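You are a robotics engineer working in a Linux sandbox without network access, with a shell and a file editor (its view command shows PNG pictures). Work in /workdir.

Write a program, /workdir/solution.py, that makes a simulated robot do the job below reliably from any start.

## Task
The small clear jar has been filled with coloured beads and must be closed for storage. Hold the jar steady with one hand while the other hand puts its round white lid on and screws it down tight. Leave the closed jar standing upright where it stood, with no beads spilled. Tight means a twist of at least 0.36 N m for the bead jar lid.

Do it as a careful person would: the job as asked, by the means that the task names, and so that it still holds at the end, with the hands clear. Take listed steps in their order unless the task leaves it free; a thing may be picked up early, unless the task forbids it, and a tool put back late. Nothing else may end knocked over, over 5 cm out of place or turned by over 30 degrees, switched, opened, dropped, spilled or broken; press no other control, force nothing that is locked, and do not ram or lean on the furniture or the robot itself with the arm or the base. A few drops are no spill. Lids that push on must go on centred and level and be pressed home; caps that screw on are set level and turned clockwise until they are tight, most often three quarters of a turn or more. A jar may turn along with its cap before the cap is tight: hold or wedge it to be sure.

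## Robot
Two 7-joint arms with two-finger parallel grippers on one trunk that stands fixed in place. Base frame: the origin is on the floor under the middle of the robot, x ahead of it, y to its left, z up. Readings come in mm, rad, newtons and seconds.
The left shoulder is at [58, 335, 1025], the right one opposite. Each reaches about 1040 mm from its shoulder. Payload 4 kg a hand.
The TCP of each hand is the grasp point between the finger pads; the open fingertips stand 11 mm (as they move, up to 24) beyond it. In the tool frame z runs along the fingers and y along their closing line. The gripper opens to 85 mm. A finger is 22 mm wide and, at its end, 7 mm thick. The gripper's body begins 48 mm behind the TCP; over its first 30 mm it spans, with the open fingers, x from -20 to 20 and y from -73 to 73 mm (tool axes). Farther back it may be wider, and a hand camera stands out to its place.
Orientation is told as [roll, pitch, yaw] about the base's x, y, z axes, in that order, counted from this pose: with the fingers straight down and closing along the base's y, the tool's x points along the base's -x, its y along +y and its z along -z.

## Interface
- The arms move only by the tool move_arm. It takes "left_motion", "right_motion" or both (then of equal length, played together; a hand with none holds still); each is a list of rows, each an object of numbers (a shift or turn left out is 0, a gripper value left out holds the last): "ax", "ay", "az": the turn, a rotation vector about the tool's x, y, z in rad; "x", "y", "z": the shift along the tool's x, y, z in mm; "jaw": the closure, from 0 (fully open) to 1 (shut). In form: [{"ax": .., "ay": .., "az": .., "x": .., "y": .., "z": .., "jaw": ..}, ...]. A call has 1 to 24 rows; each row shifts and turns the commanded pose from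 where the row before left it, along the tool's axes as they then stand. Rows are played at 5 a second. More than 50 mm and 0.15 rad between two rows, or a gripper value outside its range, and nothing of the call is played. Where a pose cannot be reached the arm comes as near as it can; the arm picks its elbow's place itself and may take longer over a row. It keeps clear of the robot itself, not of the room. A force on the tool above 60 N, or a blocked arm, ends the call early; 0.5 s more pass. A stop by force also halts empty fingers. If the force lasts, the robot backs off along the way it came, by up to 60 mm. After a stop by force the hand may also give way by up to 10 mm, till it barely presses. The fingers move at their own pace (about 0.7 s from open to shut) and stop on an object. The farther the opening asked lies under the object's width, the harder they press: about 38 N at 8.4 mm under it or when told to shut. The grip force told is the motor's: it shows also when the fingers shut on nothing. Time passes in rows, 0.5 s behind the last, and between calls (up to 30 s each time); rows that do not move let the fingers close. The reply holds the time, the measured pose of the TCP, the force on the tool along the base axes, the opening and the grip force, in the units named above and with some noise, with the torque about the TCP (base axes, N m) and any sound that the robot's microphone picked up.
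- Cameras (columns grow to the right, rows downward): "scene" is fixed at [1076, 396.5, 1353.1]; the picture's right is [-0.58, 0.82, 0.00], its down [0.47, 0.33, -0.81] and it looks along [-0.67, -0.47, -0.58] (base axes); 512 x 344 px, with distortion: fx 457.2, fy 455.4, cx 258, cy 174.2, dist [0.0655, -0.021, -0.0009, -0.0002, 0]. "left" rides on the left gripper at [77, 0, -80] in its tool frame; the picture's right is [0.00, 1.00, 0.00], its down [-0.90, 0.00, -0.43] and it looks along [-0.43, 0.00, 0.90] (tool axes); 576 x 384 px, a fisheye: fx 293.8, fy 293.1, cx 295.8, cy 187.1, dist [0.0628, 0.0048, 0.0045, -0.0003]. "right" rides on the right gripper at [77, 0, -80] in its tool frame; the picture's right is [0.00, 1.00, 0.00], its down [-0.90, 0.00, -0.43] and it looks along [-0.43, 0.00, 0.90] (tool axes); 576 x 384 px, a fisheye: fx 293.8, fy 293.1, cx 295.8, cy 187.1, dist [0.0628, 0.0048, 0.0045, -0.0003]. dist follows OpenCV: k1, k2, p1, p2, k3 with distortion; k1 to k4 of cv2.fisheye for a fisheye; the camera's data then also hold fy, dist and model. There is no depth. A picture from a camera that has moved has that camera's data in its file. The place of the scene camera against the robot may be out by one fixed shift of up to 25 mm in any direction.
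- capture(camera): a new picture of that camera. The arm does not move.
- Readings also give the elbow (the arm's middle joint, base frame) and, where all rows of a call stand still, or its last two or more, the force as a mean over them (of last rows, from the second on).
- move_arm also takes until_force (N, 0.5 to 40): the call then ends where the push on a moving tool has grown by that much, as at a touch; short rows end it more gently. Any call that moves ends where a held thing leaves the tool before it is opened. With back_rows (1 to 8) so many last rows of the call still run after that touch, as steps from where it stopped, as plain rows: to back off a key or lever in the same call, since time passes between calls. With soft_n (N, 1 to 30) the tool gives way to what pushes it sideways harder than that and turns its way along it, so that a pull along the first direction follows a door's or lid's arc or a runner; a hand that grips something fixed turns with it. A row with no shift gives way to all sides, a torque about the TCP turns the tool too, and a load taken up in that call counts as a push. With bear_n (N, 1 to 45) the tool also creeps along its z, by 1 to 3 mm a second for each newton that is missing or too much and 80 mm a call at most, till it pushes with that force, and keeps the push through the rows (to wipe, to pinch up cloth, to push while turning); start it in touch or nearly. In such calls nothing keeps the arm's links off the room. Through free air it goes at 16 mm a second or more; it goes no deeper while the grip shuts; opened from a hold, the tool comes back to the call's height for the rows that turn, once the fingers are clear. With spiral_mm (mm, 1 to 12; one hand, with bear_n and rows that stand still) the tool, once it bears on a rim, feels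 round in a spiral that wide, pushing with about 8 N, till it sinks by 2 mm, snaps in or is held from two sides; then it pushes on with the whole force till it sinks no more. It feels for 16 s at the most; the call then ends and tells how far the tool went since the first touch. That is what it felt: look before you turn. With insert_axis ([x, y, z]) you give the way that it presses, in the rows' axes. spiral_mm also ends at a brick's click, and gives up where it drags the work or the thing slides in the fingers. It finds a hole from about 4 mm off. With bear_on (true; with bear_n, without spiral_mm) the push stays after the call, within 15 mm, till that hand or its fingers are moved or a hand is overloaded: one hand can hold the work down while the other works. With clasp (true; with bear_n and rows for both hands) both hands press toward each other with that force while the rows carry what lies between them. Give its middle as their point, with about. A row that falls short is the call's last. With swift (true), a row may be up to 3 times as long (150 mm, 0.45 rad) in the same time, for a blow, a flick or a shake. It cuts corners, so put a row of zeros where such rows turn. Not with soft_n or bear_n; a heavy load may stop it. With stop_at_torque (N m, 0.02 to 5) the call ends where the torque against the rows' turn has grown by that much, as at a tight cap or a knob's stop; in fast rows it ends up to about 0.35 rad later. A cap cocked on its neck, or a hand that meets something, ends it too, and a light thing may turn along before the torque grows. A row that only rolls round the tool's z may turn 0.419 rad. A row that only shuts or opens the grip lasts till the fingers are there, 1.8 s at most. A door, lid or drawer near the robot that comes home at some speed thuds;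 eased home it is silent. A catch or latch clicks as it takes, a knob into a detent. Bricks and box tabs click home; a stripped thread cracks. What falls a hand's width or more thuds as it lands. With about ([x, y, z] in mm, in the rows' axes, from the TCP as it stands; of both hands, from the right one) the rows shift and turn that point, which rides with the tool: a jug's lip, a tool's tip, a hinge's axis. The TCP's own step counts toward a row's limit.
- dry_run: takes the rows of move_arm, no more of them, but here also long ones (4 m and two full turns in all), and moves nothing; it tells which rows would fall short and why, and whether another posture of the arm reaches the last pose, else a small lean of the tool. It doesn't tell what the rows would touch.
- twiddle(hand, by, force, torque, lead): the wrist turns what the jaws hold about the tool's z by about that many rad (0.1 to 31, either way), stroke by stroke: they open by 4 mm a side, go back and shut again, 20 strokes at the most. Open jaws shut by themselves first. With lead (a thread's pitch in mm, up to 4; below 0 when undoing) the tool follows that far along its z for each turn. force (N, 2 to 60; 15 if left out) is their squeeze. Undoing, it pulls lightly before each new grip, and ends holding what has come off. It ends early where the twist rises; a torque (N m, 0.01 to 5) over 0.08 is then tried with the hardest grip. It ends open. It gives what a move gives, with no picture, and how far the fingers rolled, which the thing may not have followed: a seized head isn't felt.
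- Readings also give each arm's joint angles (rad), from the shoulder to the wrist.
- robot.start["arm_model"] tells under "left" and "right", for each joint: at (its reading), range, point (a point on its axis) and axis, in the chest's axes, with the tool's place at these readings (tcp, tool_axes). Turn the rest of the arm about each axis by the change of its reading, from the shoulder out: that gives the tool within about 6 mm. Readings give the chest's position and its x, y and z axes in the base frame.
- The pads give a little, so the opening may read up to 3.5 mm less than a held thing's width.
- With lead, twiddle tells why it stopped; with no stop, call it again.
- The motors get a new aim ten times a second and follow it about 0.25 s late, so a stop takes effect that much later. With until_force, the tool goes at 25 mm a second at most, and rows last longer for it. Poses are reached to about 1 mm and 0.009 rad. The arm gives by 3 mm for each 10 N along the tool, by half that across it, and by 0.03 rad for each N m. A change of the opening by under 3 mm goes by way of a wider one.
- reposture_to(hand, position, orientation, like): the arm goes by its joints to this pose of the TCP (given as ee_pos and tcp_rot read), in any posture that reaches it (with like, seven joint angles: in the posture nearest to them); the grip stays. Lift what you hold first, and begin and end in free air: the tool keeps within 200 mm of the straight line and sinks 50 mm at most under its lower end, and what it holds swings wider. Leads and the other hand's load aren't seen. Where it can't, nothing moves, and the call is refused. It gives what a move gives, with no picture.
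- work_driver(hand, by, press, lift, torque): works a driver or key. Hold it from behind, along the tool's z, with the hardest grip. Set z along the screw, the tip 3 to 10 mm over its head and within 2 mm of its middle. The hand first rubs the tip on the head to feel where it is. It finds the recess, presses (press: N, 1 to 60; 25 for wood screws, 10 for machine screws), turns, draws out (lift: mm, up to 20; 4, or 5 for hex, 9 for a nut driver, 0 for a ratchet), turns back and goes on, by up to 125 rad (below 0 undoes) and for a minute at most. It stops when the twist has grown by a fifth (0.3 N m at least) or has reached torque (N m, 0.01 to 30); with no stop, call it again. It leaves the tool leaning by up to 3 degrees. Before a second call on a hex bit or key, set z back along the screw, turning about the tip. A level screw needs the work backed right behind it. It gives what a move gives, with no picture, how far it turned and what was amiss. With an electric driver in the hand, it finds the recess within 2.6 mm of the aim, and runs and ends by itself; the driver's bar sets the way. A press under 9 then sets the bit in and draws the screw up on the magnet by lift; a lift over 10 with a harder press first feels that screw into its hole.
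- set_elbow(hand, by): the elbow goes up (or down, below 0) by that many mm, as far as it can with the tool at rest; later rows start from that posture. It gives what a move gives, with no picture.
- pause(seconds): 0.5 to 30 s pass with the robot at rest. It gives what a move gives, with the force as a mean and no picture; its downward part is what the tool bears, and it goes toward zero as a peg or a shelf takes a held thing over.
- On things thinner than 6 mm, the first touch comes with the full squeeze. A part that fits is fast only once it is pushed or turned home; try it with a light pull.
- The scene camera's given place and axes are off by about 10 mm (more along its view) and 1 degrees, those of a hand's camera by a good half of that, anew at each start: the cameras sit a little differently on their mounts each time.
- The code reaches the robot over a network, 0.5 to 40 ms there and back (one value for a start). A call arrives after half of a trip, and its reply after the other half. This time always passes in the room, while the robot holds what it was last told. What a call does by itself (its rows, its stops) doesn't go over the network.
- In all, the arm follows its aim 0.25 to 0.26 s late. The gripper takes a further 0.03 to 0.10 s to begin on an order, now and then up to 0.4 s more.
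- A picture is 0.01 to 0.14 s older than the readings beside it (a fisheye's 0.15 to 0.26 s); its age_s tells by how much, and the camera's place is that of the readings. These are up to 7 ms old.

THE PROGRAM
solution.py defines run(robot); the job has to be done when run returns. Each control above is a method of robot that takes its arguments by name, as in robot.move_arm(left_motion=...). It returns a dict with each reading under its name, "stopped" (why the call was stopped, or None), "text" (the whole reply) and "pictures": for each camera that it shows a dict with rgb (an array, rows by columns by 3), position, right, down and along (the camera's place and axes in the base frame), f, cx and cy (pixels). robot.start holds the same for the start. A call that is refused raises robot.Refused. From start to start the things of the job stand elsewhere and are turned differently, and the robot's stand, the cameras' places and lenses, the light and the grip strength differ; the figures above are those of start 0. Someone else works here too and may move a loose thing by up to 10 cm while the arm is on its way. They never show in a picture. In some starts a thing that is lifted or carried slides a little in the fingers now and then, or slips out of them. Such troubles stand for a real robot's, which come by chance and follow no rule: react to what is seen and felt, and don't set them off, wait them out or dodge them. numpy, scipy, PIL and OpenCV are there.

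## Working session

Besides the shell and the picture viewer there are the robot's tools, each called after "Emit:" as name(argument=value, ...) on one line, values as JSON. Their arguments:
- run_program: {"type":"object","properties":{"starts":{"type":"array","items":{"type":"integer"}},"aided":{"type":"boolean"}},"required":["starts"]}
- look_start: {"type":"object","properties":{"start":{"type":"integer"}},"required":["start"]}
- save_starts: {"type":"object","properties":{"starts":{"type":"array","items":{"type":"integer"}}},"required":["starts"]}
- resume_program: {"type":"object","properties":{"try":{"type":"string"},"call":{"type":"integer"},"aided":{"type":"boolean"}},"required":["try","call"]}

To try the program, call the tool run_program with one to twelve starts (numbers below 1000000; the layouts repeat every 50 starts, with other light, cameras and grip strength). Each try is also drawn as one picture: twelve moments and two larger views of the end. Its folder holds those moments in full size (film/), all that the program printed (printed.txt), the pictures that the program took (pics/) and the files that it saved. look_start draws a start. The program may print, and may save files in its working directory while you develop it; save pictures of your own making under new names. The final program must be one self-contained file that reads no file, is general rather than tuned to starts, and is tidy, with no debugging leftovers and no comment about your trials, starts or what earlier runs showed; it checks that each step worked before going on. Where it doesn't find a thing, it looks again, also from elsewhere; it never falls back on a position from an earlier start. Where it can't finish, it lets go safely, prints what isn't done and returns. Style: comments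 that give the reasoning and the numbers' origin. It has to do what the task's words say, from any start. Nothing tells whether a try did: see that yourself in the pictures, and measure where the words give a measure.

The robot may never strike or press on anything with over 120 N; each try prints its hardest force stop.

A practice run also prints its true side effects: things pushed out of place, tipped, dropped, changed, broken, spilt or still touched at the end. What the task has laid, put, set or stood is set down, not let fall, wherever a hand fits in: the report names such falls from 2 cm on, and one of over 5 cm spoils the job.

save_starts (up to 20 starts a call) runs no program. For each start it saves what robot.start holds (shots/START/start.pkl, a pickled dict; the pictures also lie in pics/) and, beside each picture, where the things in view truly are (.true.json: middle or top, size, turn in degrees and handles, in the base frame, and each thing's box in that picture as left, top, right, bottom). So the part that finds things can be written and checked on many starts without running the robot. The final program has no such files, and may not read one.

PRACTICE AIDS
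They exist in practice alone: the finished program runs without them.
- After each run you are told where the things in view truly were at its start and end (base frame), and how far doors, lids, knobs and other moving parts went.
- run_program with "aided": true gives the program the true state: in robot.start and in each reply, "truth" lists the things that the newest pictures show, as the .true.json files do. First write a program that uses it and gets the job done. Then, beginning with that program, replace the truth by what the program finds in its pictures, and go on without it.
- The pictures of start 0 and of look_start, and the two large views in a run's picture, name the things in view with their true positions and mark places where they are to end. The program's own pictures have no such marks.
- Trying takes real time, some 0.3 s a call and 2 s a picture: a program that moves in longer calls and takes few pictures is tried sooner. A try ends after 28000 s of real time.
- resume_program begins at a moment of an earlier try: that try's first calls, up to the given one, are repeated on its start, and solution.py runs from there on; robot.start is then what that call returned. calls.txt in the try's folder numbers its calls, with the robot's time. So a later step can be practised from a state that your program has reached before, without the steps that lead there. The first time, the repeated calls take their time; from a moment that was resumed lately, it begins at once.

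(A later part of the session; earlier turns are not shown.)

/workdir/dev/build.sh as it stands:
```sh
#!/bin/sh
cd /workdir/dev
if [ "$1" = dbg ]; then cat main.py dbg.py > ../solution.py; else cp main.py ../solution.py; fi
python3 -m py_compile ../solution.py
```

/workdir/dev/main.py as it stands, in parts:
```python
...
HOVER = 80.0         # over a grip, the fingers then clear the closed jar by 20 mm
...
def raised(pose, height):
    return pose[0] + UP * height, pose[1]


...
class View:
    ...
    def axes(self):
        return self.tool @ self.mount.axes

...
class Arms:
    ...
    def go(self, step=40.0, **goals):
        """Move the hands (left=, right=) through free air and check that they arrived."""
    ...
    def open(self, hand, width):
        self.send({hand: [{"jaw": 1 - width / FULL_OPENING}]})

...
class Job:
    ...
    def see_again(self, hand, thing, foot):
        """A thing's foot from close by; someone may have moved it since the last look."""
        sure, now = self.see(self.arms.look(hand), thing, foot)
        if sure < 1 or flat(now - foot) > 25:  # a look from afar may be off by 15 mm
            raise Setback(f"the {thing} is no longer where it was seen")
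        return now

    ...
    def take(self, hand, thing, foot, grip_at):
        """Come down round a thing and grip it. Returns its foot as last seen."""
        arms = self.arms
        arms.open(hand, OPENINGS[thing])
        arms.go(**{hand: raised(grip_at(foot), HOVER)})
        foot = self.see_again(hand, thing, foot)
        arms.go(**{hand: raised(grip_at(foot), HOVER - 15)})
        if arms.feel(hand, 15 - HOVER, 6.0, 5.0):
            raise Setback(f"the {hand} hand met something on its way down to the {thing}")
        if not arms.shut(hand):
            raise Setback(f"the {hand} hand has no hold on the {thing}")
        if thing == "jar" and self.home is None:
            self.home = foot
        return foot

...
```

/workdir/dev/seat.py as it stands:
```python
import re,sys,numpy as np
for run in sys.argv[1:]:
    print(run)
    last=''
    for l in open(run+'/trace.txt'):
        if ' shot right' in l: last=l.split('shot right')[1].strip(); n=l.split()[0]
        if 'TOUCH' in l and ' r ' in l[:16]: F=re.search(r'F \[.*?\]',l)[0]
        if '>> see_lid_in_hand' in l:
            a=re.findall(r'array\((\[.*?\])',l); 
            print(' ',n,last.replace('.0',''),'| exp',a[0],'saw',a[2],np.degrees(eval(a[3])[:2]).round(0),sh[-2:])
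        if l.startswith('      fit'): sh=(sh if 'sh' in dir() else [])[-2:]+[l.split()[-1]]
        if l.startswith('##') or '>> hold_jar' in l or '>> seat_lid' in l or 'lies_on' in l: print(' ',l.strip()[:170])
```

Emit:
run_program(starts=[84,91,46,42], aided=true)

```text
start 84: the program ran to its end; ended at 265 s after 189 calls; force stops 0; side effects: none; picture: runs/032_start84/film.png
truly, at the start (base frame, mm): bead jar middle [835.0, 29.0, 828.0], turned -72.0 degrees
truly, at the end (base frame, mm): bead jar middle [840.0, 25.0, 828.0], turned -80.0 degrees; bead jar lid middle [840.0, 25.0, 854.0], turned 20.0 degrees; grey ink pad lid middle [929.0, -122.0, 820.0], turned 2.0 degrees; grey ink pad middle [929.0, -122.0, 814.0], turned 2.0 degrees
truly, parts that move: stamping press lid turns from 0 (shut) to 181 (open) degrees: 181 at the start, 181 to 181 on the way, 181 at the end
The lid is tight: 0.57 N m after 270 degrees.
Done: the closed jar stands in its place.
calls 189 t 264.8

start 91: the program ran to its end; ended at 206 s after 153 calls; force stops 0; side effects: none; picture: runs/032_start91/film.png
truly, at the start (base frame, mm): bead jar middle [775.0, -59.0, 828.0], turned -75.0 degrees
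truly, at the end (base frame, mm): bead jar middle [772.0, -59.0, 828.0], turned -80.0 degrees; bead jar lid middle [772.0, -59.0, 854.0], turned 31.0 degrees
truly, parts that move: stamping press lid turns from 0 (shut) to 181 (open) degrees: 181 at the start, 181 to 181 on the way, 181 at the end
The lid is tight: 0.60 N m after 266 degrees.
Done: the closed jar stands in its place.
calls 153 t 205.5

start 46: the program ran to its end; ended at 270 s after 193 calls; force stops 0; side effects: none; picture: runs/032_start46/film.png
truly, at the start (base frame, mm): bead jar middle [830.0, 130.0, 828.0], turned 67.0 degrees
truly, at the end (base frame, mm): bead jar middle [828.0, 130.0, 828.0], turned 68.0 degrees; bead jar lid middle [828.0, 130.0, 854.0], turned 26.0 degrees
truly, parts that move: stamping press lid turns from 0 (shut) to 181 (open) degrees: 181 at the start, 181 to 181 on the way, 181 at the end
The lid is tight: 0.62 N m after 266 degrees.
Done: the closed jar stands in its place.
calls 193 t 270.3

start 42: the program ran to its end; ended at 248 s after 166 calls; force stops 0; side effects: none; picture: runs/032_start42/film.png
truly, at the start (base frame, mm): bead jar middle [845.0, -226.0, 828.0], turned 18.0 degrees; bead jar lid middle [820.0, -140.0, 805.0], turned -90.0 degrees
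truly, at the end (base frame, mm): bead jar middle [846.0, -225.0, 828.0], turned 1.0 degrees; bead jar lid middle [846.0, -225.0, 854.0], turned 21.0 degrees
truly, parts that move: stamping press lid turns from 0 (shut) to 181 (open) degrees: 181 at the start, 181 to 181 on the way, 181 at the end
The lid is tight: 0.49 N m after 272 degrees.
Done: the closed jar stands in its place.
calls 166 t 248.3
```

```bash
cd /workdir; python3 dev/seat.py runs/032_start91 runs/032_start46 runs/032_start84 | cut -c1-175; awk '/## The lid is tight/{f=1} f' runs/032_start84/trace.txt | grep -E 'shot|>> see' | cut -c1-150; ls runs/031_start84/pics | tail -22 | grep png | tr '\n' ' '
```

```text
runs/032_start91
  >> hold_jar [array([779.53, -58.9 , 799.33]), np.float64(-80.0), np.float64(74.0)] -> [774.63 -59.68 799.33] 0.3s
  46 jar[772, -60, 828] y-78 t0 lid[772, -59, 870] y-65 t1 | exp [774.63, -59.68, 876.33] saw [773.18, -58.75, 875.03] [-0. -0.] ['0.9', '0.96']
  50 jar[772, -60, 828] y-78 t0 lid[773, -58, 862] y-65 t0 | exp [773.8 , -58.39, 866.32] saw [773.83, -58.45, 866.4 ] [0. 0.] ['0.9', '1.0']
  55 jar[772, -60, 828] y-78 t0 lid[773, -58, 862] y-65 t0 | exp [774.33, -58.45, 866.2 ] saw [774.29, -58.52, 866.14] [-1. -1.] ['0.89', '1.0']
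  60 jar[772, -60, 828] y-78 t0 lid[774, -60, 862] y-65 t0 | exp [774.69, -59.92, 865.94] saw [774.75, -59.83, 865.86] [1. 0.] ['0.93', '1.0']
  65 jar[772, -60, 828] y-78 t0 lid[773, -61, 861] y-65 t0 | exp [774.42, -60.52, 866.26] saw [774.37, -60.52, 866.17] [-0. -0.] ['0.9', '0.97']
  70 jar[772, -60, 828] y-78 t0 lid[774, -59, 862] y-65 t0 | exp [774.71, -59.43, 865.87] saw [774.74, -59.47, 865.99] [ 0. -0.] ['0.9', '1.0']
  75 jar[772, -60, 828] y-78 t0 lid[775, -59, 862] y-65 t0 | exp [776.44, -59.37, 865.99] saw [776.48, -59.29, 865.92] [1. 1.] ['0.93', '1.0']
  80 jar[772, -60, 828] y-78 t0 lid[772, -60, 857] y-65 t0 | exp [773.29, -59.86, 861.24] saw [773.19, -59.88, 861.46] [-0.  1.] ['0.94', '0.99']
  >> seat_lid [array([774.63, -59.68, 799.33]), array([774.63, -59.68, 876.33])] -> [773.19 -59.88 799.33] 1.3s
  ## The lid is tight: 0.60 N m after 266 degrees.
  ## Done: the closed jar stands in its place.
  ## calls 153 t 205.5
runs/032_start46
  >> hold_jar [array([803.71,  93.3 , 799.54]), np.float64(-80.0), np.float64(68.0)] -> [799.99 100.84 799.54] 0.3s
  66 jar[800, 101, 828] y67 t0 lid[800, 101, 870] y-72 t0 | exp [799.99, 100.84, 876.54] saw [800.49, 101.96, 874.61] [1. 1.] ['0.99', '0.92']
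  70 jar[800, 101, 828] y67 t0 lid[799, 99, 862] y-72 t0 | exp [798.91, 100.16, 865.81] saw [798.89, 100.07, 866.01] [1. 1.] ['0.99', '0.97']
  75 jar[800, 101, 828] y67 t0 lid[800, 100, 862] y-72 t0 | exp [800.19, 100.57, 865.81] saw [800.31, 100.62, 865.59] [1. 1.] ['0.99', '0.99']
  80 jar[800, 101, 828] y67 t0 lid[800, 102, 862] y-72 t0 | exp [800.79, 102.63, 865.89] saw [800.75, 102.63, 865.77] [0. 1.] ['0.99', '1.0']
  85 jar[800, 101, 828] y67 t0 lid[798, 100, 862] y-72 t0 | exp [798.47, 100.93, 865.57] saw [798.31, 100.83, 865.93] [0. 0.] ['0.99', '0.99']
  90 jar[800, 101, 828] y67 t0 lid[800, 101, 861] y-72 t0 | exp [800.49, 101.94, 866.33] saw [800.69, 102.03, 865.99] [1. 1.] ['0.97', '1.0']
  95 jar[800, 101, 828] y67 t0 lid[799, 99, 862] y-72 t0 | exp [799.8 , 100.42, 865.69] saw [799.72, 100.36, 865.83] [1. 0.] ['0.99', '0.94']
  100 jar[799, 101, 828] y67 t0 lid[799, 101, 857] y-72 t0 | exp [799.52, 102.16, 861.03] saw [799.55, 102.15, 860.94] [1. 0.] ['1.0', '1.0']
  >> seat_lid [array([799.99, 100.84, 799.54]), array([799.99, 100.84, 876.54])] -> [799.55 102.15 799.54] 1.4s
  ## The lid is tight: 0.62 N m after 266 degrees.
  ## Done: the closed jar stands in its place.
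  ## calls 193 t 270.3
runs/032_start84
  >> hold_jar [array([803.5 ,  40.87, 799.85]), np.float64(-80.0), np.float64(68.0)] -> [795.09  41.76 799.86] 0.3s
  66 jar[796, 41, 828] y-72 t0 lid[795, 41, 870] y-72 t0 | exp [795.09,  41.76, 876.86] saw [796.35,  42.91, 875.66] [1. 1.] ['1.0', '0.99']
  70 jar[796, 41, 828] y-72 t0 lid[794, 39, 861] y-72 t0 | exp [795.7 ,  41.08, 866.61] saw [795.67,  41.  , 866.56] [ 1. -1.] ['1.0', '1.0']
  75 jar[796, 41, 828] y-72 t0 lid[793, 41, 861] y-72 t0 | exp [794.18,  42.67, 866.94] saw [794.17,  42.68, 867.01] [ 0. -0.] ['1.0', '1.0']
  80 jar[796, 41, 828] y-72 t0 lid[795, 40, 861] y-72 t0 | exp [795.95,  41.81, 866.62] saw [795.98,  41.84, 866.57] [ 1. -0.] ['0.97', '0.99']
  85 jar[796, 41, 828] y-72 t0 lid[794, 39, 861] y-72 t1 | exp [794.64,  41.08, 866.51] saw [794.62,  41.05, 866.54] [ 0. -1.] ['1.0', '0.99']
  90 jar[796, 41, 828] y-72 t0 lid[794, 41, 861] y-72 t0 | exp [794.79,  42.43, 866.76] saw [794.81,  42.42, 866.79] [1. 0.] ['0.99', '1.0']
  95 jar[796, 41, 828] y-72 t0 lid[796, 41, 857] y-72 t0 | exp [796.69,  42.93, 861.99] saw [796.76,  42.9 , 861.88] [ 1. -0.] ['1.0', '0.97']
  >> seat_lid [array([795.09,  41.76, 799.86]), array([795.09,  41.76, 876.86])] -> [796.76  42.9  799.86] 1.2s
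  ## The lid is tight: 0.57 N m after 270 degrees.
  ## Done: the closed jar stands in its place.
  ## calls 189 t 264.8
165 shot left jar[796.0, 41.0, 828.0] y-80.0 t0 lid[796.0, 41.0, 854.0] y20.0 t0
   >> see ['jar'] -> (np.float32(1.139301), array([797.95,  40.69, 799.85])) 0.2s
166 shot right jar[796.0, 41.0, 828.0] y-80.0 t0 lid[796.0, 41.0, 854.0] y20.0 t0
   >> see ['jar'] -> (np.float32(1.2778398), array([794.38,  40.58, 799.85])) 0.2s
172 shot left jar[796.0, 41.0, 828.0] y-80.0 t0 lid[796.0, 41.0, 854.0] y20.0 t0
   >> see ['jar', array([794.38,  40.58, 799.85])] -> (np.float32(1.0851674), array([795.18,  39.7 , 799.85])) 0.2s
185 shot left jar[840.0, 25.0, 828.0] y-80.0 t0 lid[840.0, 25.0, 854.0] y20.0 t0
   >> see ['jar'] -> (np.float32(1.2100244), array([844.14,  25.9 , 799.85])) 0.2s
186 shot right jar[840.0, 25.0, 828.0] y-80.0 t0 lid[840.0, 25.0, 854.0] y20.0 t0
   >> see ['jar'] -> (np.float32(1.2698677), array([839.4 ,  25.76, 799.85])) 0.2s
091_right.png 096_left.png 097_right.png 178_left.png 179_right.png 185_left.png 196_left.png 197_right.png 204_left.png 218_left.png 219_right.png 
```

```bash
cd /workdir; python3 - <<'E'
import glob,re,numpy as np
A=[];F=[]
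for d in sorted(glob.glob('/workdir/runs/02[2-8]_start*')+glob.glob('/workdir/runs/032_*')):
    on=False;best=0
    for l in open(d+'/trace.txt'):
        if l.startswith('## The lid is tight'): on=True
        if on and 'shot' in l: cam=l.split()[2]
        if on and '>> see [' in l:
            s=float(re.search(r'float32\(([^)]*)\)',l)[1])
            if "'jar', array" in l: A.append((round(s,2),d[-12:],cam))
            else: best=max(best,s)
        if on and '>> find' in l: F.append((round(best,2),d[-12:])); best=0
print(len(A),sorted(A)[:14]); print(np.percentile([a[0] for a in A],[5,25,50,75])); print(len(F),sorted(F)[:8])
E
python3 -c "
from PIL import Image
a=[Image.open('/workdir/runs/031_start84/pics/%s_left.png'%n) for n in (185,204)]
w=Image.new('RGB',(1152,384)); w.paste(a[0],(0,0)); w.paste(a[1],(576,0)); w.save('/workdir/dev/views/m84.png')"
```

```text
Traceback (most recent call last):
  File "<stdin>", line 9, in <module>
TypeError: 'NoneType' object is not subscriptable
```

View /workdir/dev/views/m84.png

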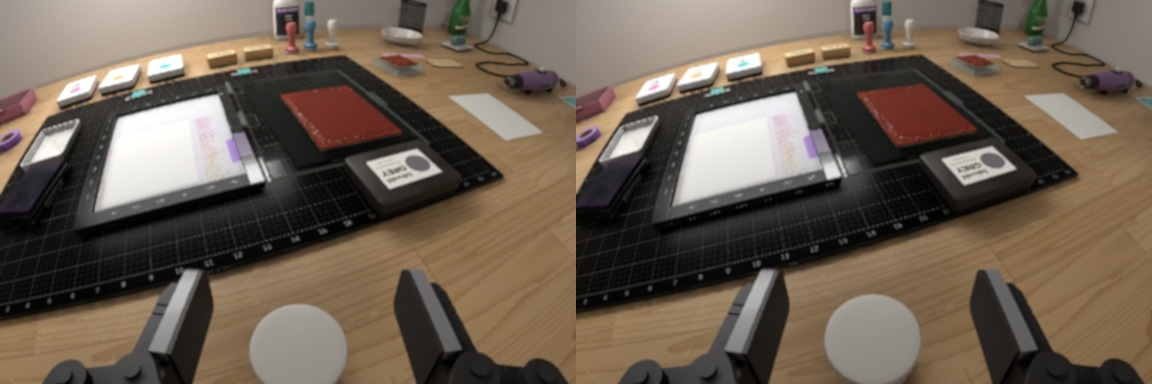

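```bash
cd /workdir; cat > dev/sure.py <<'E'
import glob,re,sys,numpy as np
A={};F=[]
for d in sorted(x for a in sys.argv[1:] for x in glob.glob('/workdir/runs/%s_start*'%a)):
    on=False;best={}
    for l in open(d+'/trace.txt'):
        if l.startswith('## The lid is tight'): on=True
        if ' shot ' in l: cam=l.split()[2]
        if '>> see [' in l:
            s=float(re.search(r'-> \((?:np.float\d+\()?([-\d.e]+)',l)[1]); th=l.split("'")[1]
            if "', array" in l: A.setdefault((th,on),[]).append((round(s,2),d[-12:],cam[0]))
            else: best[th]=max(best.get(th,0),s)
        if '>> find' in l:
            for th in best: A.setdefault((th,on,'find'),[]).append((round(best[th],2),d[-12:]))
            best={}
for k,v in A.items(): print(k,len(v),np.percentile([a[0] for a in v],[5,25,50,75]),sorted(v)[:5])
E
python3 dev/sure.py '02[2-8]' 032
```

```text
('jar', False, 'find') 186 [1.305 1.97  2.22  2.44 ] [(1.08, '/022_start79'), (1.08, '026_start164'), (1.11, '026_start163'), (1.17, '028_start202'), (1.24, '026_start165')]
('lid', False, 'find') 182 [1.28 1.38 1.42 1.42] [(1.09, '026_start158'), (1.25, '026_start154'), (1.25, '027_start175'), (1.26, '025_start152'), (1.26, '026_start154')]
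('jar', True, 'find') 139 [1.167 1.42  1.69  2.115] [(1.0, '022_start102'), (1.0, '022_start107'), (1.03, '027_start169'), (1.07, '028_start208'), (1.09, '023_start117')]
('lid', True, 'find') 12 [1.43 1.43 1.43 1.43] [(1.43, '/022_start77'), (1.43, '/022_start78'), (1.43, '/022_start79'), (1.43, '022_start100'), (1.43, '022_start101')]
('jar', False) 254 [3.513 4.03  4.245 4.49 ] [(1.49, '026_start160', 'r'), (1.49, '026_start161', 'r'), (1.49, '026_start164', 'r'), (1.49, '027_start176', 'r'), (1.71, '027_start176', 'l')]
('lid', False) 104 [1.6875 1.79   1.79   1.79  ] [(1.48, '026_start160', 'r'), (1.48, '026_start161', 'r'), (1.48, '027_start176', 'r'), (1.64, '025_start153', 'r'), (1.67, '027_start174', 'r')]
('jar', True) 50 [1.3435 1.5125 1.605  1.755 ] [(1.09, '/032_start84', 'l'), (1.09, '026_start158', 'l'), (1.33, '026_start163', 'l'), (1.36, '024_start126', 'l'), (1.39, '023_start114', 'l')]
```

```bash
cd /workdir; python3 - <<'E'
import glob,re,collections
C=collections.Counter();W=[]
for d in sorted(glob.glob('/workdir/runs/02[3-8]_start*')+glob.glob('/workdir/runs/032_*')):
    on=False;S=[]
    for l in open(d+'/trace.txt'):
        if l.startswith('## The lid is tight'): on=True
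        if ">> see ['jar']" in l: S.append(round(float(re.search(r'-> \((?:np.float\d+\()?([-\d.e]+)',l)[1]),2))
        if '>> find' in l:
            C[on,len(S)//2]+=1
            if len(S)>2: W.append((d[-12:],on,S))
            S=[]
print(C); print(*W,sep='\n')
E
python3 - <<'E'
s=open('/workdir/dev/main.py').read()
def rep(a,b,n=1):
    global s
    assert s.count(a)==n,(a,s.count(a)); s=s.replace(a,b)
rep('''        arms.go(**{hand: raised(grip_at(foot), HOVER)})
        foot = self.see_again(hand, thing, foot)
''','''        tcp, axes = raised(grip_at(foot), HOVER)
        back = 30.0 if thing == "jar" and self.capped else 0.0  # or its lid would lie on the picture's edge
        arms.go(**{hand: (tcp - back * axes[:, 2], axes)})
        foot = self.see_again(hand, thing, foot)
''')
open('/workdir/dev/main.py','w').write(s)
E
sh dev/build.sh dbg
```

```text
Counter({(False, 1): 155, (True, 1): 115, (False, 2): 10, (True, 2): 2})
('023_start114', False, [0.98, 0.94, 2.7, 2.42])
('023_start117', False, [0.63, 0.3, 2.14, 0.0])
('023_start119', False, [0.96, 0.26, 2.24, 0.0])
('023_start119', True, [0.8, 0.99, 2.14, 0.61])
('025_start117', False, [0.64, 0.45, 2.06, 0.0])
('026_start156', False, [0.82, 0.81, 2.55, 2.11])
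('026_start158', False, [0.98, 0.61, 2.32, 0.0])
('026_start159', True, [0.89, 0.83, 0.24, 2.18])
('027_start169', False, [0.86, 0.23, 2.24, 0.01])
('027_start174', False, [0.41, 0.29, 2.44, 2.16])
('028_start206', False, [0.51, 0.11, 2.34, 2.04])
('028_start208', False, [0.86, 0.15, 2.28, 0.0])
```

Emit:
run_program(starts=[84,134,158,135,138,142,147,149], aided=true)

```text
start 84: the program ran to its end; ended at 248 s after 170 calls; force stops 0; side effects: none; picture: runs/033_start84/film.png
truly, at the start (base frame, mm): bead jar middle [835.0, 29.0, 828.0], turned -72.0 degrees
truly, at the end (base frame, mm): bead jar middle [842.0, 25.0, 828.0], turned -80.0 degrees; bead jar lid middle [842.0, 25.0, 854.0], turned 18.0 degrees; grey ink pad lid middle [929.0, -122.0, 820.0], turned 2.0 degrees; grey ink pad middle [929.0, -122.0, 814.0], turned 2.0 degrees
truly, parts that move: stamping press lid turns from 0 (shut) to 181 (open) degrees: 181 at the start, 181 to 181 on the way, 181 at the end
The lid is tight: 0.60 N m after 276 degrees.
Done: the closed jar stands in its place.
calls 170 t 248.2

start 134: the program ran to its end; ended at 246 s after 171 calls; force stops 0; side effects: none; picture: runs/033_start134/film.png
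truly, at the start (base frame, mm): bead jar middle [835.0, 29.0, 828.0], turned -72.0 degrees; bead jar lid middle [770.0, -90.0, 805.0], turned -90.0 degrees
truly, at the end (base frame, mm): bead jar middle [836.0, 29.0, 828.0], turned -80.0 degrees; bead jar lid middle [836.0, 29.0, 854.0], turned 17.0 degrees; grey ink pad lid middle [929.0, -122.0, 820.0], turned 2.0 degrees; grey ink pad middle [929.0, -122.0, 814.0], turned 2.0 degrees
truly, parts that move: stamping press lid turns from 0 (shut) to 181 (open) degrees: 181 at the start, 181 to 181 on the way, 181 at the end
The lid is tight: 0.58 N m after 274 degrees.
Done: the closed jar stands in its place.
calls 171 t 246.4

start 158: the program ran to its end; ended at 256 s after 169 calls; force stops 0; side effects: none; picture: runs/033_start158/film.png
truly, at the start (base frame, mm): bead jar middle [929.0, 256.0, 828.0], turned -51.0 degrees
truly, at the end (base frame, mm): bead jar middle [936.0, 256.0, 828.0], turned -56.0 degrees; bead jar lid middle [936.0, 256.0, 854.0], turned 25.0 degrees
truly, parts that move: stamping press lid turns from 0 (shut) to 181 (open) degrees: 181 at the start, 181 to 181 on the way, 181 at the end
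The lid is tight: 0.57 N m after 268 degrees.
Done: the closed jar stands in its place.
calls 169 t 255.9

start 135: the program ran to its end; ended at 256 s after 174 calls; force stops 0; side effects: none; picture: runs/033_start135/film.png
truly, at the start (base frame, mm): bead jar middle [819.0, -161.0, 828.0], turned -128.0 degrees
truly, at the end (base frame, mm): bead jar middle [817.0, -164.0, 828.0], turned -130.0 degrees; bead jar lid middle [817.0, -164.0, 854.0], turned 30.0 degrees
truly, parts that move: stamping press lid turns from 0 (shut) to 181 (open) degrees: 181 at the start, 181 to 181 on the way, 181 at the end
The lid is tight: 0.58 N m after 269 degrees.
Done: the closed jar stands in its place.
calls 174 t 255.7

start 138: the program ran to its end; ended at 251 s after 166 calls; force stops 0; side effects: none; picture: runs/033_start138/film.png
truly, at the start (base frame, mm): bead jar middle [785.0, -180.0, 828.0], turned 138.0 degrees
truly, at the end (base frame, mm): bead jar middle [784.0, -180.0, 828.0], turned 133.0 degrees; bead jar lid middle [784.0, -180.0, 854.0], turned 30.0 degrees; grey ink pad lid middle [929.0, -122.0, 820.0], turned 2.0 degrees; grey ink pad middle [929.0, -122.0, 814.0], turned 2.0 degrees
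truly, parts that move: stamping press lid turns from 0 (shut) to 181 (open) degrees: 181 at the start, 181 to 181 on the way, 181 at the end
The lid is tight: 0.56 N m after 272 degrees.
Done: the closed jar stands in its place.
calls 166 t 250.9

start 142: the program ran to its end; ended at 243 s after 163 calls; force stops 0; side effects: none; picture: runs/033_start142/film.png
truly, at the start (base frame, mm): bead jar middle [845.0, -226.0, 828.0], turned 18.0 degrees
truly, at the end (base frame, mm): bead jar middle [835.0, -226.0, 828.0], turned 35.0 degrees; bead jar lid middle [835.0, -226.0, 854.0], turned 47.0 degrees
truly, parts that move: stamping press lid turns from 0 (shut) to 181 (open) degrees: 181 at the start, 181 to 181 on the way, 181 at the end
The lid is tight: 0.56 N m after 264 degrees.
Done: the closed jar stands in its place.
calls 163 t 243.1

start 147: the program ran to its end; ended at 294 s after 210 calls; force stops 0; side effects: none; picture: runs/033_start147/film.png
truly, at the start (base frame, mm): bead jar middle [779.0, -190.0, 828.0], turned -26.0 degrees; bead jar lid middle [770.0, -90.0, 805.0], turned -90.0 degrees
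truly, at the end (base frame, mm): bead jar middle [781.0, -197.0, 828.0], turned -48.0 degrees; bead jar lid middle [781.0, -197.0, 854.0], turned 10.0 degrees; grey ink pad lid middle [929.0, -122.0, 820.0], turned 2.0 degrees; grey ink pad middle [929.0, -122.0, 814.0], turned 2.0 degrees
truly, parts that move: stamping press lid turns from 0 (shut) to 181 (open) degrees: 181 at the start, 181 to 181 on the way, 181 at the end
The lid is tight: 0.53 N m after 288 degrees.
Done: the closed jar stands in its place.
calls 210 t 293.9

start 149: the program ran to its end; ended at 256 s after 181 calls; force stops 0; side effects: none; picture: runs/033_start149/film.png
truly, at the start (base frame, mm): bead jar middle [879.0, 179.0, 828.0], turned 73.0 degrees
truly, at the end (base frame, mm): bead jar middle [880.0, 178.0, 828.0], turned 57.0 degrees; bead jar lid middle [880.0, 178.0, 854.0], turned 15.0 degrees
truly, parts that move: stamping press lid turns from 0 (shut) to 181 (open) degrees: 181 at the start, 181 to 181 on the way, 181 at the end
The lid is tight: 0.49 N m after 276 degrees.
Done: the closed jar stands in its place.
calls 181 t 256.3
```

```bash
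cd /workdir; python3 dev/sure.py 033 | tail -1; for s in 84 158 142 147; do echo $s; awk '/## The lid is tight/{f=1} f' runs/033_start$s/trace.txt | grep -B1 -B2 -A12 -E ">> see \['jar', array" | grep -E 'shot|>> see|TOUCH| w 4' | cut -c1-140 | head -6;  grep '>> carry' runs/033_start$s/trace.txt | tail -1| cut -c1-140; done
```

```text
('jar', True) 8 [1.823  1.9475 2.03   2.0825] [(1.76, '/033_start84', 'l'), (1.94, '033_start138', 'l'), (1.95, '033_start149', 'l'), (2.0, '033_start158', 'l'), (2.06, '033_start147', 'r')]
84
153 shot left jar[796.0, 42.0, 828.0] y-80.0 t0 lid[796.0, 42.0, 854.0] y18.0 t0
   >> see ['jar', array([795.6 ,  40.68, 801.  ])] -> (np.float32(1.7577704), array([793.66,  43.46, 801.  ])) 0.1s
156 t 229.9 l 2 p [783.7, 46.8, 835.9] F [0.4, 0.1, -0.8] T [0.0, -0.04, 0.0] w 46.3 33.5 j [ 0.3 -0.1 -0.1  0.2]  
157 t 231.3 l 4 p [783.5, 47.0, 844.5] F [-0.9, 0.2, -1.3] T [0.0, -0.02, -0.02] w 46.3 33.8 j [ 0.3 -0.1 -0.1  0.2]  
158 t 232.8 l 5 p [828.6, 31.2, 845.1] F [-0.1, -0.1, -0.1] T [0.0, 0.03, 0.01] w 46.3 33.8 j [ 0.3 -0.1 -0.1  0.2]  
159 t 235.1 l 11 p [829.4, 29.8, 836.0] F [0.8, 0.3, 1.7] T [-0.01, -0.04, 0.0] w 46.3 33.2 j [ 0.3 -0.1 -0.1  0.2] stopped in row 9 (left h
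   >> carry ['left', 'jar', array([795.6 ,  40.68, 801.  ]), array([839.42,  27.33, 801.  ]), 8.0] -> None 0.2s
158
152 shot left jar[774.0, 159.0, 828.0] y-56.0 t0 lid[774.0, 159.0, 854.0] y25.0 t0
   >> see ['jar', array([771.88, 157.35, 800.27])] -> (np.float32(2.0035675), array([774.01, 158.44, 800.27])) 0.1s
155 t 235.2 l 2 p [763.9, 161.4, 835.1] F [0.4, 0.1, 0.2] T [0.0, -0.06, -0.03] w 46.0 31.5 j [ 0.2 -0.1 -0.1  0.1]  
156 t 236.5 l 4 p [763.9, 161.1, 842.5] F [0.2, -0.2, -0.6] T [0.03, 0.0, -0.02] w 46.0 31.8 j [ 0.2 -0.1 -0.1  0.1]  
157 t 239.8 l 14 p [924.5, 259.4, 842.5] F [0.2, -0.4, -0.1] T [-0.02, -0.03, -0.01] w 46.0 31.9 j [-0.  -0.1  0.2 -0. ]  
158 t 242.4 l 11 p [925.2, 256.7, 835.4] F [0.3, 0.3, 1.6] T [0.01, -0.03, 0.02] w 46.0 30.8 j [-0.  -0.1  0.2  0. ] stopped in row 10 (left
   >> carry ['left', 'jar', array([771.88, 157.35, 800.27]), array([933.74, 254.87, 800.27]), 8.0] -> None 0.2s
142
145 shot left jar[761.0, -19.0, 828.0] y19.0 t0 lid[761.0, -19.0, 854.0] y30.0 t0
   >> see ['jar', array([761.63, -17.93, 799.83])] -> (np.float32(2.2006562), array([760.84, -19.53, 799.83])) 0.2s
148 t 219.6 l 2 p [750.4, -15.2, 837.0] F [-0.2, 0.0, -0.5] T [0.01, -0.01, 0.02] w 45.7 32.7 j [ 0.2 -0.3  0.1  0.3]  
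149 t 220.9 l 4 p [750.2, -15.2, 844.5] F [-1.5, -0.3, -0.3] T [0.01, -0.04, 0.02] w 45.7 32.6 j [ 0.2 -0.3  0.1  0.3]  
150 t 224.8 l 16 p [832.5, -222.9, 844.4] F [0.2, 0.3, -0.2] T [-0.01, -0.01, 0.03] w 45.3 30.2 j [ 0.6 -0.2 -0.4  0.5]  
151 t 226.2 l 11 p [833.0, -223.3, 844.0] F [0.2, -0.1, 0.5] T [-0.05, -0.01, 0.01] w 45.3 30.4 j [ 0.6 -0.2 -0.4  0.5] stopped in row 5 (le
   >> carry ['left', 'jar', array([761.63, -17.93, 799.83]), array([ 843.41, -226.23,  799.83]), 8.0] -> None 0.2s
147
193 shot right jar[698.0, 23.0, 828.0] y-46.0 t0 lid[698.0, 23.0, 854.0] y12.0 t0
   >> see ['jar', array([698.22,  21.63, 800.72])] -> (np.float32(2.060314), array([698.51,  22.33, 800.72])) 0.1s
196 t 272.2 r 2 p [691.5, 18.3, 839.0] F [0.5, -0.7, 0.5] T [0.04, 0.03, -0.01] w 48.4 21.9 j [ 0.3 -0.3  0.   0.3]  
197 t 273.5 r 4 p [691.3, 18.0, 846.9] F [0.1, -0.2, -0.6] T [-0.01, -0.02, 0.01] w 48.4 22.0 j [ 0.3 -0.3  0.   0.3]  
198 t 277.4 r 17 p [772.9, -194.6, 845.9] F [0.0, -0.2, -0.7] T [0.01, -0.01, 0.0] w 48.4 21.5 j [-0.2 -0.3  0.6  0. ]  
199 t 279.6 r 11 p [772.4, -195.1, 839.2] F [-0.1, -0.2, 0.7] T [0.04, 0.0, 0.02] w 48.4 21.5 j [-0.2 -0.3  0.6  0. ] stopped in row 8 (righ
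   >> carry ['right', 'jar', array([698.22,  21.63, 800.72]), array([ 781.08, -190.11,  800.72]), 8.0] -> None 0.2s
```

```bash
cd /workdir; sh dev/build.sh; cmp dev/main.py solution.py && cp solution.py dev/final_v2.py; awk 'length>120' solution.py | wc -l
```

```text
0
```

Emit:
run_program(starts=[92,93,94,95,96,97,98,99,130,131,132,133])

```text
start 92: the program ran to its end; ended at 247 s after 162 calls; force stops 0; side effects: none; picture: runs/034_start92/film.png
truly, at the start (base frame, mm): bead jar middle [845.0, -226.0, 828.0], turned 18.0 degrees
truly, at the end (base frame, mm): bead jar middle [845.0, -227.0, 828.0], turned 20.0 degrees; bead jar lid middle [845.0, -227.0, 854.0], turned 31.0 degrees
truly, parts that move: stamping press lid turns from 0 (shut) to 181 (open) degrees: 181 at the start, 181 to 181 on the way, 181 at the end
The lid is tight: 0.59 N m after 264 degrees.
Done: the closed jar stands in its place.

start 93: the program ran to its end; ended at 178 s after 122 calls; force stops 0; side effects: none; picture: runs/034_start93/film.png
truly, at the start (base frame, mm): bead jar middle [771.0, 47.0, 828.0], turned -67.0 degrees; bead jar lid middle [770.0, -140.0, 805.0], turned -90.0 degrees
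truly, at the end (base frame, mm): bead jar middle [772.0, 47.0, 828.0], turned -66.0 degrees; bead jar lid middle [772.0, 47.0, 854.0], turned 33.0 degrees; grey ink pad lid middle [929.0, -172.0, 820.0], turned 2.0 degrees; grey ink pad middle [929.0, -172.0, 814.0], turned 2.0 degrees
truly, parts that move: stamping press lid turns from 0 (shut) to 181 (open) degrees: 181 at the start, 181 to 181 on the way, 181 at the end
The lid is tight: 0.57 N m after 264 degrees.
Done: the closed jar stands in its place.

start 94: the program ran to its end; ended at 202 s after 140 calls; force stops 0; side effects: none; picture: runs/034_start94/film.png
truly, at the start (base frame, mm): bead jar middle [721.0, 169.0, 828.0], turned 140.0 degrees
truly, at the end (base frame, mm): bead jar middle [720.0, 170.0, 828.0], turned 136.0 degrees; bead jar lid middle [720.0, 170.0, 854.0], turned 34.0 degrees
truly, parts that move: stamping press lid turns from 0 (shut) to 181 (open) degrees: 181 at the start, 181 to 181 on the way, 181 at the end
The lid is tight: 0.54 N m after 270 degrees.
Done: the closed jar stands in its place.

start 95: the program ran to its end; ended at 191 s after 133 calls; force stops 0; side effects: none; picture: runs/034_start95/film.png
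truly, at the start (base frame, mm): bead jar middle [792.0, 94.0, 828.0], turned -164.0 degrees
truly, at the end (base frame, mm): bead jar middle [793.0, 93.0, 828.0], turned -163.0 degrees; bead jar lid middle [793.0, 93.0, 854.0], turned 29.0 degrees
truly, parts that move: stamping press lid turns from 0 (shut) to 181 (open) degrees: 181 at the start, 181 to 181 on the way, 181 at the end
The lid is tight: 0.60 N m after 266 degrees.
Done: the closed jar stands in its place.

start 96: the program ran to its end; ended at 259 s after 173 calls; force stops 0; side effects: none; picture: runs/034_start96/film.png
truly, at the start (base frame, mm): bead jar middle [830.0, 130.0, 828.0], turned 67.0 degrees
truly, at the end (base frame, mm): bead jar middle [833.0, 129.0, 828.0], turned 63.0 degrees; bead jar lid middle [833.0, 129.0, 854.0], turned 20.0 degrees
truly, parts that move: stamping press lid turns from 0 (shut) to 181 (open) degrees: 181 at the start, 181 to 181 on the way, 181 at the end
The lid is tight: 0.55 N m after 270 degrees.
Done: the closed jar stands in its place.

start 97: the program ran to its end; ended at 257 s after 168 calls; force stops 0; side effects: none; picture: runs/034_start97/film.png
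truly, at the start (base frame, mm): bead jar middle [779.0, -190.0, 828.0], turned -26.0 degrees; bead jar lid middle [770.0, -90.0, 805.0], turned -90.0 degrees
truly, at the end (base frame, mm): bead jar middle [781.0, -193.0, 828.0], turned -23.0 degrees; bead jar lid middle [781.0, -193.0, 854.0], turned 36.0 degrees; grey ink pad lid middle [929.0, -122.0, 820.0], turned 2.0 degrees; grey ink pad middle [929.0, -122.0, 814.0], turned 2.0 degrees
truly, parts that move: stamping press lid turns from 0 (shut) to 181 (open) degrees: 181 at the start, 181 to 181 on the way, 181 at the end
The lid is tight: 0.57 N m after 264 degrees.
Done: the closed jar stands in its place.

start 98: the program ran to its end; ended at 246 s after 163 calls; force stops 0; side effects: none; picture: runs/034_start98/film.png
truly, at the start (base frame, mm): bead jar middle [714.0, -177.0, 828.0], turned 152.0 degrees
truly, at the end (base frame, mm): bead jar middle [713.0, -178.0, 828.0], turned 151.0 degrees; bead jar lid middle [713.0, -178.0, 854.0], turned 32.0 degrees
truly, parts that move: stamping press lid turns from 0 (shut) to 181 (open) degrees: 181 at the start, 181 to 181 on the way, 181 at the end
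The lid is tight: 0.59 N m after 264 degrees.
Done: the closed jar stands in its place.

start 99: the program ran to its end; ended at 249 s after 167 calls; force stops 0; side effects: none; picture: runs/034_start99/film.png
truly, at the start (base frame, mm): bead jar middle [879.0, 179.0, 828.0], turned 73.0 degrees
truly, at the end (base frame, mm): bead jar middle [881.0, 178.0, 828.0], turned 73.0 degrees; bead jar lid middle [881.0, 178.0, 854.0], turned 28.0 degrees
truly, parts that move: stamping press lid turns from 0 (shut) to 181 (open) degrees: 181 at the start, 181 to 181 on the way, 181 at the end
The lid is tight: 0.57 N m after 265 degrees.
Done: the closed jar stands in its place.

start 130: the program ran to its end; ended at 254 s after 170 calls; force stops 0; side effects: none; picture: runs/034_start130/film.png
truly, at the start (base frame, mm): bead jar middle [853.0, 149.0, 828.0], turned 168.0 degrees
truly, at the end (base frame, mm): bead jar middle [855.0, 150.0, 828.0], turned 162.0 degrees; bead jar lid middle [855.0, 150.0, 854.0], turned 23.0 degrees
truly, parts that move: stamping press lid turns from 0 (shut) to 181 (open) degrees: 181 at the start, 181 to 181 on the way, 181 at the end
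The lid is tight: 0.50 N m after 270 degrees.
Done: the closed jar stands in its place.

start 131: the program ran to its end; ended at 262 s after 180 calls; force stops 0; side effects: none; picture: runs/034_start131/film.png
truly, at the start (base frame, mm): bead jar middle [733.0, 129.0, 828.0], turned 156.0 degrees
truly, at the end (base frame, mm): bead jar middle [731.0, 129.0, 828.0], turned 153.0 degrees; bead jar lid middle [731.0, 129.0, 854.0], turned -50.0 degrees; cleaning cloth middle [805.0, -674.0, 803.0], its own corners [[696.0, -577.0, 803.0], [705.0, -772.0, 803.0], [901.0, -764.0, 806.0], [893.0, -570.0, 803.0]], 100% lying open
truly, parts that move: stamping press lid turns from 0 (shut) to 181 (open) degrees: 181 at the start, 181 to 181 on the way, 181 at the end
Setback: a move was stopped: stopped in row 6 (right hand): the held thing left the tool; the commanded pose is now the measured one
The lid is tight: 0.55 N m after 345 degrees.
Done: the closed jar stands in its place.

start 132: the program ran to its end; ended at 411 s after 344 calls; force stops 0; side effects: none; picture: runs/034_start132/film.png
truly, at the start (base frame, mm): bead jar middle [758.0, 7.0, 828.0], turned -106.0 degrees
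truly, at the end (base frame, mm): bead jar middle [753.0, 5.0, 828.0], turned -107.0 degrees; bead jar lid middle [753.0, 5.0, 854.0], turned 28.0 degrees
truly, parts that move: stamping press lid turns from 0 (shut) to 181 (open) degrees: 181 at the start, 181 to 181 on the way, 181 at the end
Setback: the lid does not drop over the neck
The lid is tight: 0.57 N m after 264 degrees.
Done: the closed jar stands in its place.

start 133: the program ran to its end; ended at 215 s after 163 calls; force stops 0; side effects: none; picture: runs/034_start133/film.png
truly, at the start (base frame, mm): bead jar middle [744.0, 218.0, 828.0], turned -9.0 degrees
truly, at the end (base frame, mm): bead jar middle [744.0, 218.0, 828.0], turned -9.0 degrees; bead jar lid middle [744.0, 218.0, 854.0], turned 28.0 degrees
truly, parts that move: stamping press lid turns from 0 (shut) to 181 (open) degrees: 181 at the start, 181 to 181 on the way, 181 at the end
The lid is tight: 0.58 N m after 266 degrees.
Done: the closed jar stands in its place.
```

```bash
cd /workdir; sh dev/build.sh dbg
```

```text
(no output)
```

Emit:
run_program(starts=[132,133], aided=true)

```text
start 132: the program ran to its end; ended at 205 s after 148 calls; force stops 0; side effects: none; picture: runs/035_start132/film.png
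truly, at the start (base frame, mm): bead jar middle [758.0, 7.0, 828.0], turned -106.0 degrees
truly, at the end (base frame, mm): bead jar middle [758.0, 7.0, 828.0], turned -107.0 degrees; bead jar lid middle [758.0, 7.0, 854.0], turned 24.0 degrees
truly, parts that move: stamping press lid turns from 0 (shut) to 181 (open) degrees: 181 at the start, 181 to 181 on the way, 181 at the end
The lid is tight: 0.60 N m after 267 degrees.
Done: the closed jar stands in its place.
calls 148 t 204.7

start 133: the program ran to its end; ended at 198 s after 139 calls; force stops 0; side effects: none; picture: runs/035_start133/film.png
truly, at the start (base frame, mm): bead jar middle [744.0, 218.0, 828.0], turned -9.0 degrees
truly, at the end (base frame, mm): bead jar middle [744.0, 218.0, 828.0], turned -10.0 degrees; bead jar lid middle [744.0, 218.0, 854.0], turned 29.0 degrees
truly, parts that move: stamping press lid turns from 0 (shut) to 181 (open) degrees: 181 at the start, 181 to 181 on the way, 181 at the end
The lid is tight: 0.60 N m after 269 degrees.
Done: the closed jar stands in its place.
calls 139 t 197.7
```

```bash
cd /workdir; cp dev/final_v2.py solution.py; python3 dev/seat.py runs/035_start132 | cut -c1-130 | head -40; grep -m2 calibrate runs/035_start132/trace.txt | cut -c1-140; grep -m1 -B24 '>> hold_jar' runs/035_start132/trace.txt | grep -E "shot|>> see| l [0-9]|err l" | cut -c1-150
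```

```text
runs/035_start132
  >> hold_jar [array([756.26,   5.84, 800.16]), np.float64(-80.0), np.float64(80.0)] -> [759.53   5.67 800.16] 0.3s
  46 jar[758, 7, 828] y-106 t0 lid[759, 7, 871] y-70 t0 | exp [759.53,   5.67, 877.16] saw [758.48,   6.24, 877.16] [-0.  1.] ['0.
  50 jar[758, 7, 828] y-106 t0 lid[759, 8, 862] y-70 t0 | exp [758.78,   7.14, 867.36] saw [758.8 ,   7.15, 867.17] [-1.  1.] ['0.
  55 jar[758, 7, 828] y-106 t0 lid[760, 7, 862] y-72 t1 | exp [759.62,   5.85, 867.77] saw [759.61,   5.62, 867.33] [-1. -0.] ['0.
  60 jar[758, 7, 828] y-106 t0 lid[759, 7, 862] y-72 t1 | exp [758.8 ,   5.62, 867.43] saw [758.74,   5.61, 867.58] [-0. -0.] ['0.
  65 jar[758, 7, 828] y-106 t0 lid[761, 7, 862] y-72 t1 | exp [760.46,   6.2 , 867.48] saw [760.48,   6.21, 867.27] [-1. -1.] ['0.
  70 jar[758, 7, 828] y-106 t0 lid[760, 6, 862] y-72 t1 | exp [759.96,   5.12, 867.07] saw [759.99,   5.11, 867.06] [-0. -1.] ['0.
  75 jar[758, 7, 828] y-106 t1 lid[759, 6, 858] y-73 t4 | exp [758.2 ,   3.91, 863.46] saw [758.25,   4.48, 863.71] [-1. -3.] ['0.
  >> seat_lid [array([759.53,   5.67, 800.16]), array([759.53,   5.67, 877.16])] -> [758.25   4.48 800.16] 1.1s
  ## The lid is tight: 0.60 N m after 267 degrees.
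  ## Done: the closed jar stands in its place.
  ## calls 148 t 204.7
   >> calibrate [] -> (np.float64(800.1232795740939), 3454, array([ 81.14,   3.36, -93.02])) 2.6s
   >> calibrate [] -> (np.float64(800.1992150937551), 3030, array([ 76.01,  -2.32, -83.25])) 3.1s
        err l go<both_to [-0.6 -0.4 -0.9] [-4.97  2.37  5.65]
28 shot right jar[758.0, 7.0, 828.0] y-106.0 t0 lid[820.0, -90.0, 805.0] y-90.0 t0
   >> see ['jar', array([756.26,   5.84, 800.16])] -> (np.float32(4.560287), array([758.19,   5.43, 800.16])) 0.1s
30 t 61.3 l 2 p [640.1, 360.0, 1060.0] F [-0.4, 0.2, -0.6] T [-0.01, -0.03, 0.01] w 70.4 0.1 j [-0.2 -0.1 -0.1  0.2]  
        err l open<take [-0.2  0.2 -0.6] [-7.81 -4.98 -0.57]
31 t 64.7 l 13 p [758.2, 16.1, 906.8] F [-0.3, 0.4, -0.6] T [0.0, 0.02, -0.04] w 70.4 0.1 j [-0.4 -1.4  0.1  1.5]  
        err l go<take [1.66 1.3  0.55] [-5.8  -3.8   3.24]
32 shot left jar[758.0, 7.0, 828.0] y-106.0 t0 lid[820.0, -90.0, 805.0] y-90.0 t0
   >> see ['jar', array([758.19,   5.43, 800.16])] -> (np.float32(4.1860604), array([756.81,   7.74, 800.16])) 0.1s
33 t 65.8 l 2 p [756.1, 17.5, 891.8] F [0.1, 0.0, 0.0] T [0.01, 0.01, 0.01] w 70.4 0.0 j [-0.4 -1.4  0.2  1.5]  
        err l go<take [0.94 0.39 0.55] [-5.8  -3.8   3.24]
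34 t 69.3 l 15 p [756.4, 17.4, 827.8] F [-0.1, 0.3, 0.4] T [0.04, -0.01, 0.01] w 70.4 0.0 j [-0.3 -1.4  0.2  1.6]  
        err l feel<take [1.24 0.29 1.55] [-5.85 -3.5   2.29]
35 t 71.2 l 2 p [756.4, 17.4, 828.0] F [0.0, -0.3, -0.7] T [0.03, 0.01, -0.01] w 46.1 22.7 j [-0.3 -1.4  0.2  1.6]  
        err l shut<take [1.24 0.29 1.75] [-5.85 -3.5   2.29]
```

```bash
cd /workdir; ls runs/034_start132/pics | grep png | tr '\n' ' ' | sed 's/_left.png/L/g; s/_right.png/R/g' | cut -c1-700; python3 - <<'E'
from PIL import Image
import glob
L=sorted(glob.glob('/workdir/runs/034_start132/pics/*_left.png')); R=sorted(glob.glob('/workdir/runs/034_start132/pics/*_right.png'))
w=Image.new('RGB',(1280,520))
for k,i in enumerate((9,10,16,26,37)):
    w.paste(Image.open(L[i]).crop((168,124,424,384)),(256*k,0)); w.paste(Image.open(R[i+1]).crop((168,124,424,384)),(256*k,260)); print(L[i][-12:],R[i+1][-13:])
w.save('/workdir/dev/views/m132.png')
E
```

```text
000L 000R 000_scene.png 006L 007R 009L 010R 013L 014R 016L 017R 019L 020R 023L 024R 027L 028R 035R 040L 048R 053R 057L 058R 062L 063R 067L 068R 073L 074R 079L 080R 085L 086R 090L 091R 096L 097R 102L 103R 107L 108R 113L 114R 119L 120R 124L 125R 130L 131R 135L 136R 141L 142R 146L 147R 152L 153R 157L 158R 163L 164R 168L 169R 174L 175R 179L 180R 185L 186R 190L 191R 195L 196R 201L 202R 206L 207R 212L 213R 217L 218R 242R 245L 246R 252R 256L 263R 267R 270L 271R 275L 276R 280L 281R 285L 286R 291L 292R 296L 297R 301L 302R 306L 307R 380L 381R 
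057_left.png 053_right.png
062_left.png 058_right.png
096_left.png 091_right.png
152_left.png 147_right.png
212_left.png 207_right.png
```

View /workdir/dev/views/m132.png

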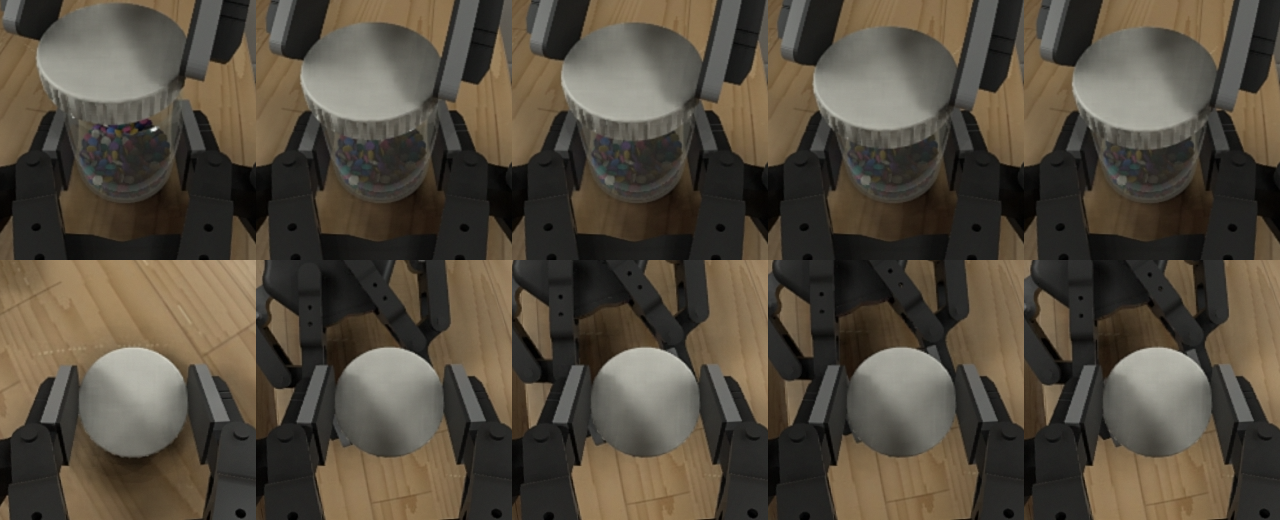

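```bash
cd /workdir; cmp solution.py dev/final_v2.py && cmp solution.py dev/main.py && echo same; grep -n -E "truth|open\(['\"][^lr]|pickle|import " solution.py
```

```text
same
12:import itertools
13:from functools import partial
15:import cv2
16:import numpy as np
17:from scipy.optimize import least_squares
18:from scipy.spatial.transform import Rotation
```

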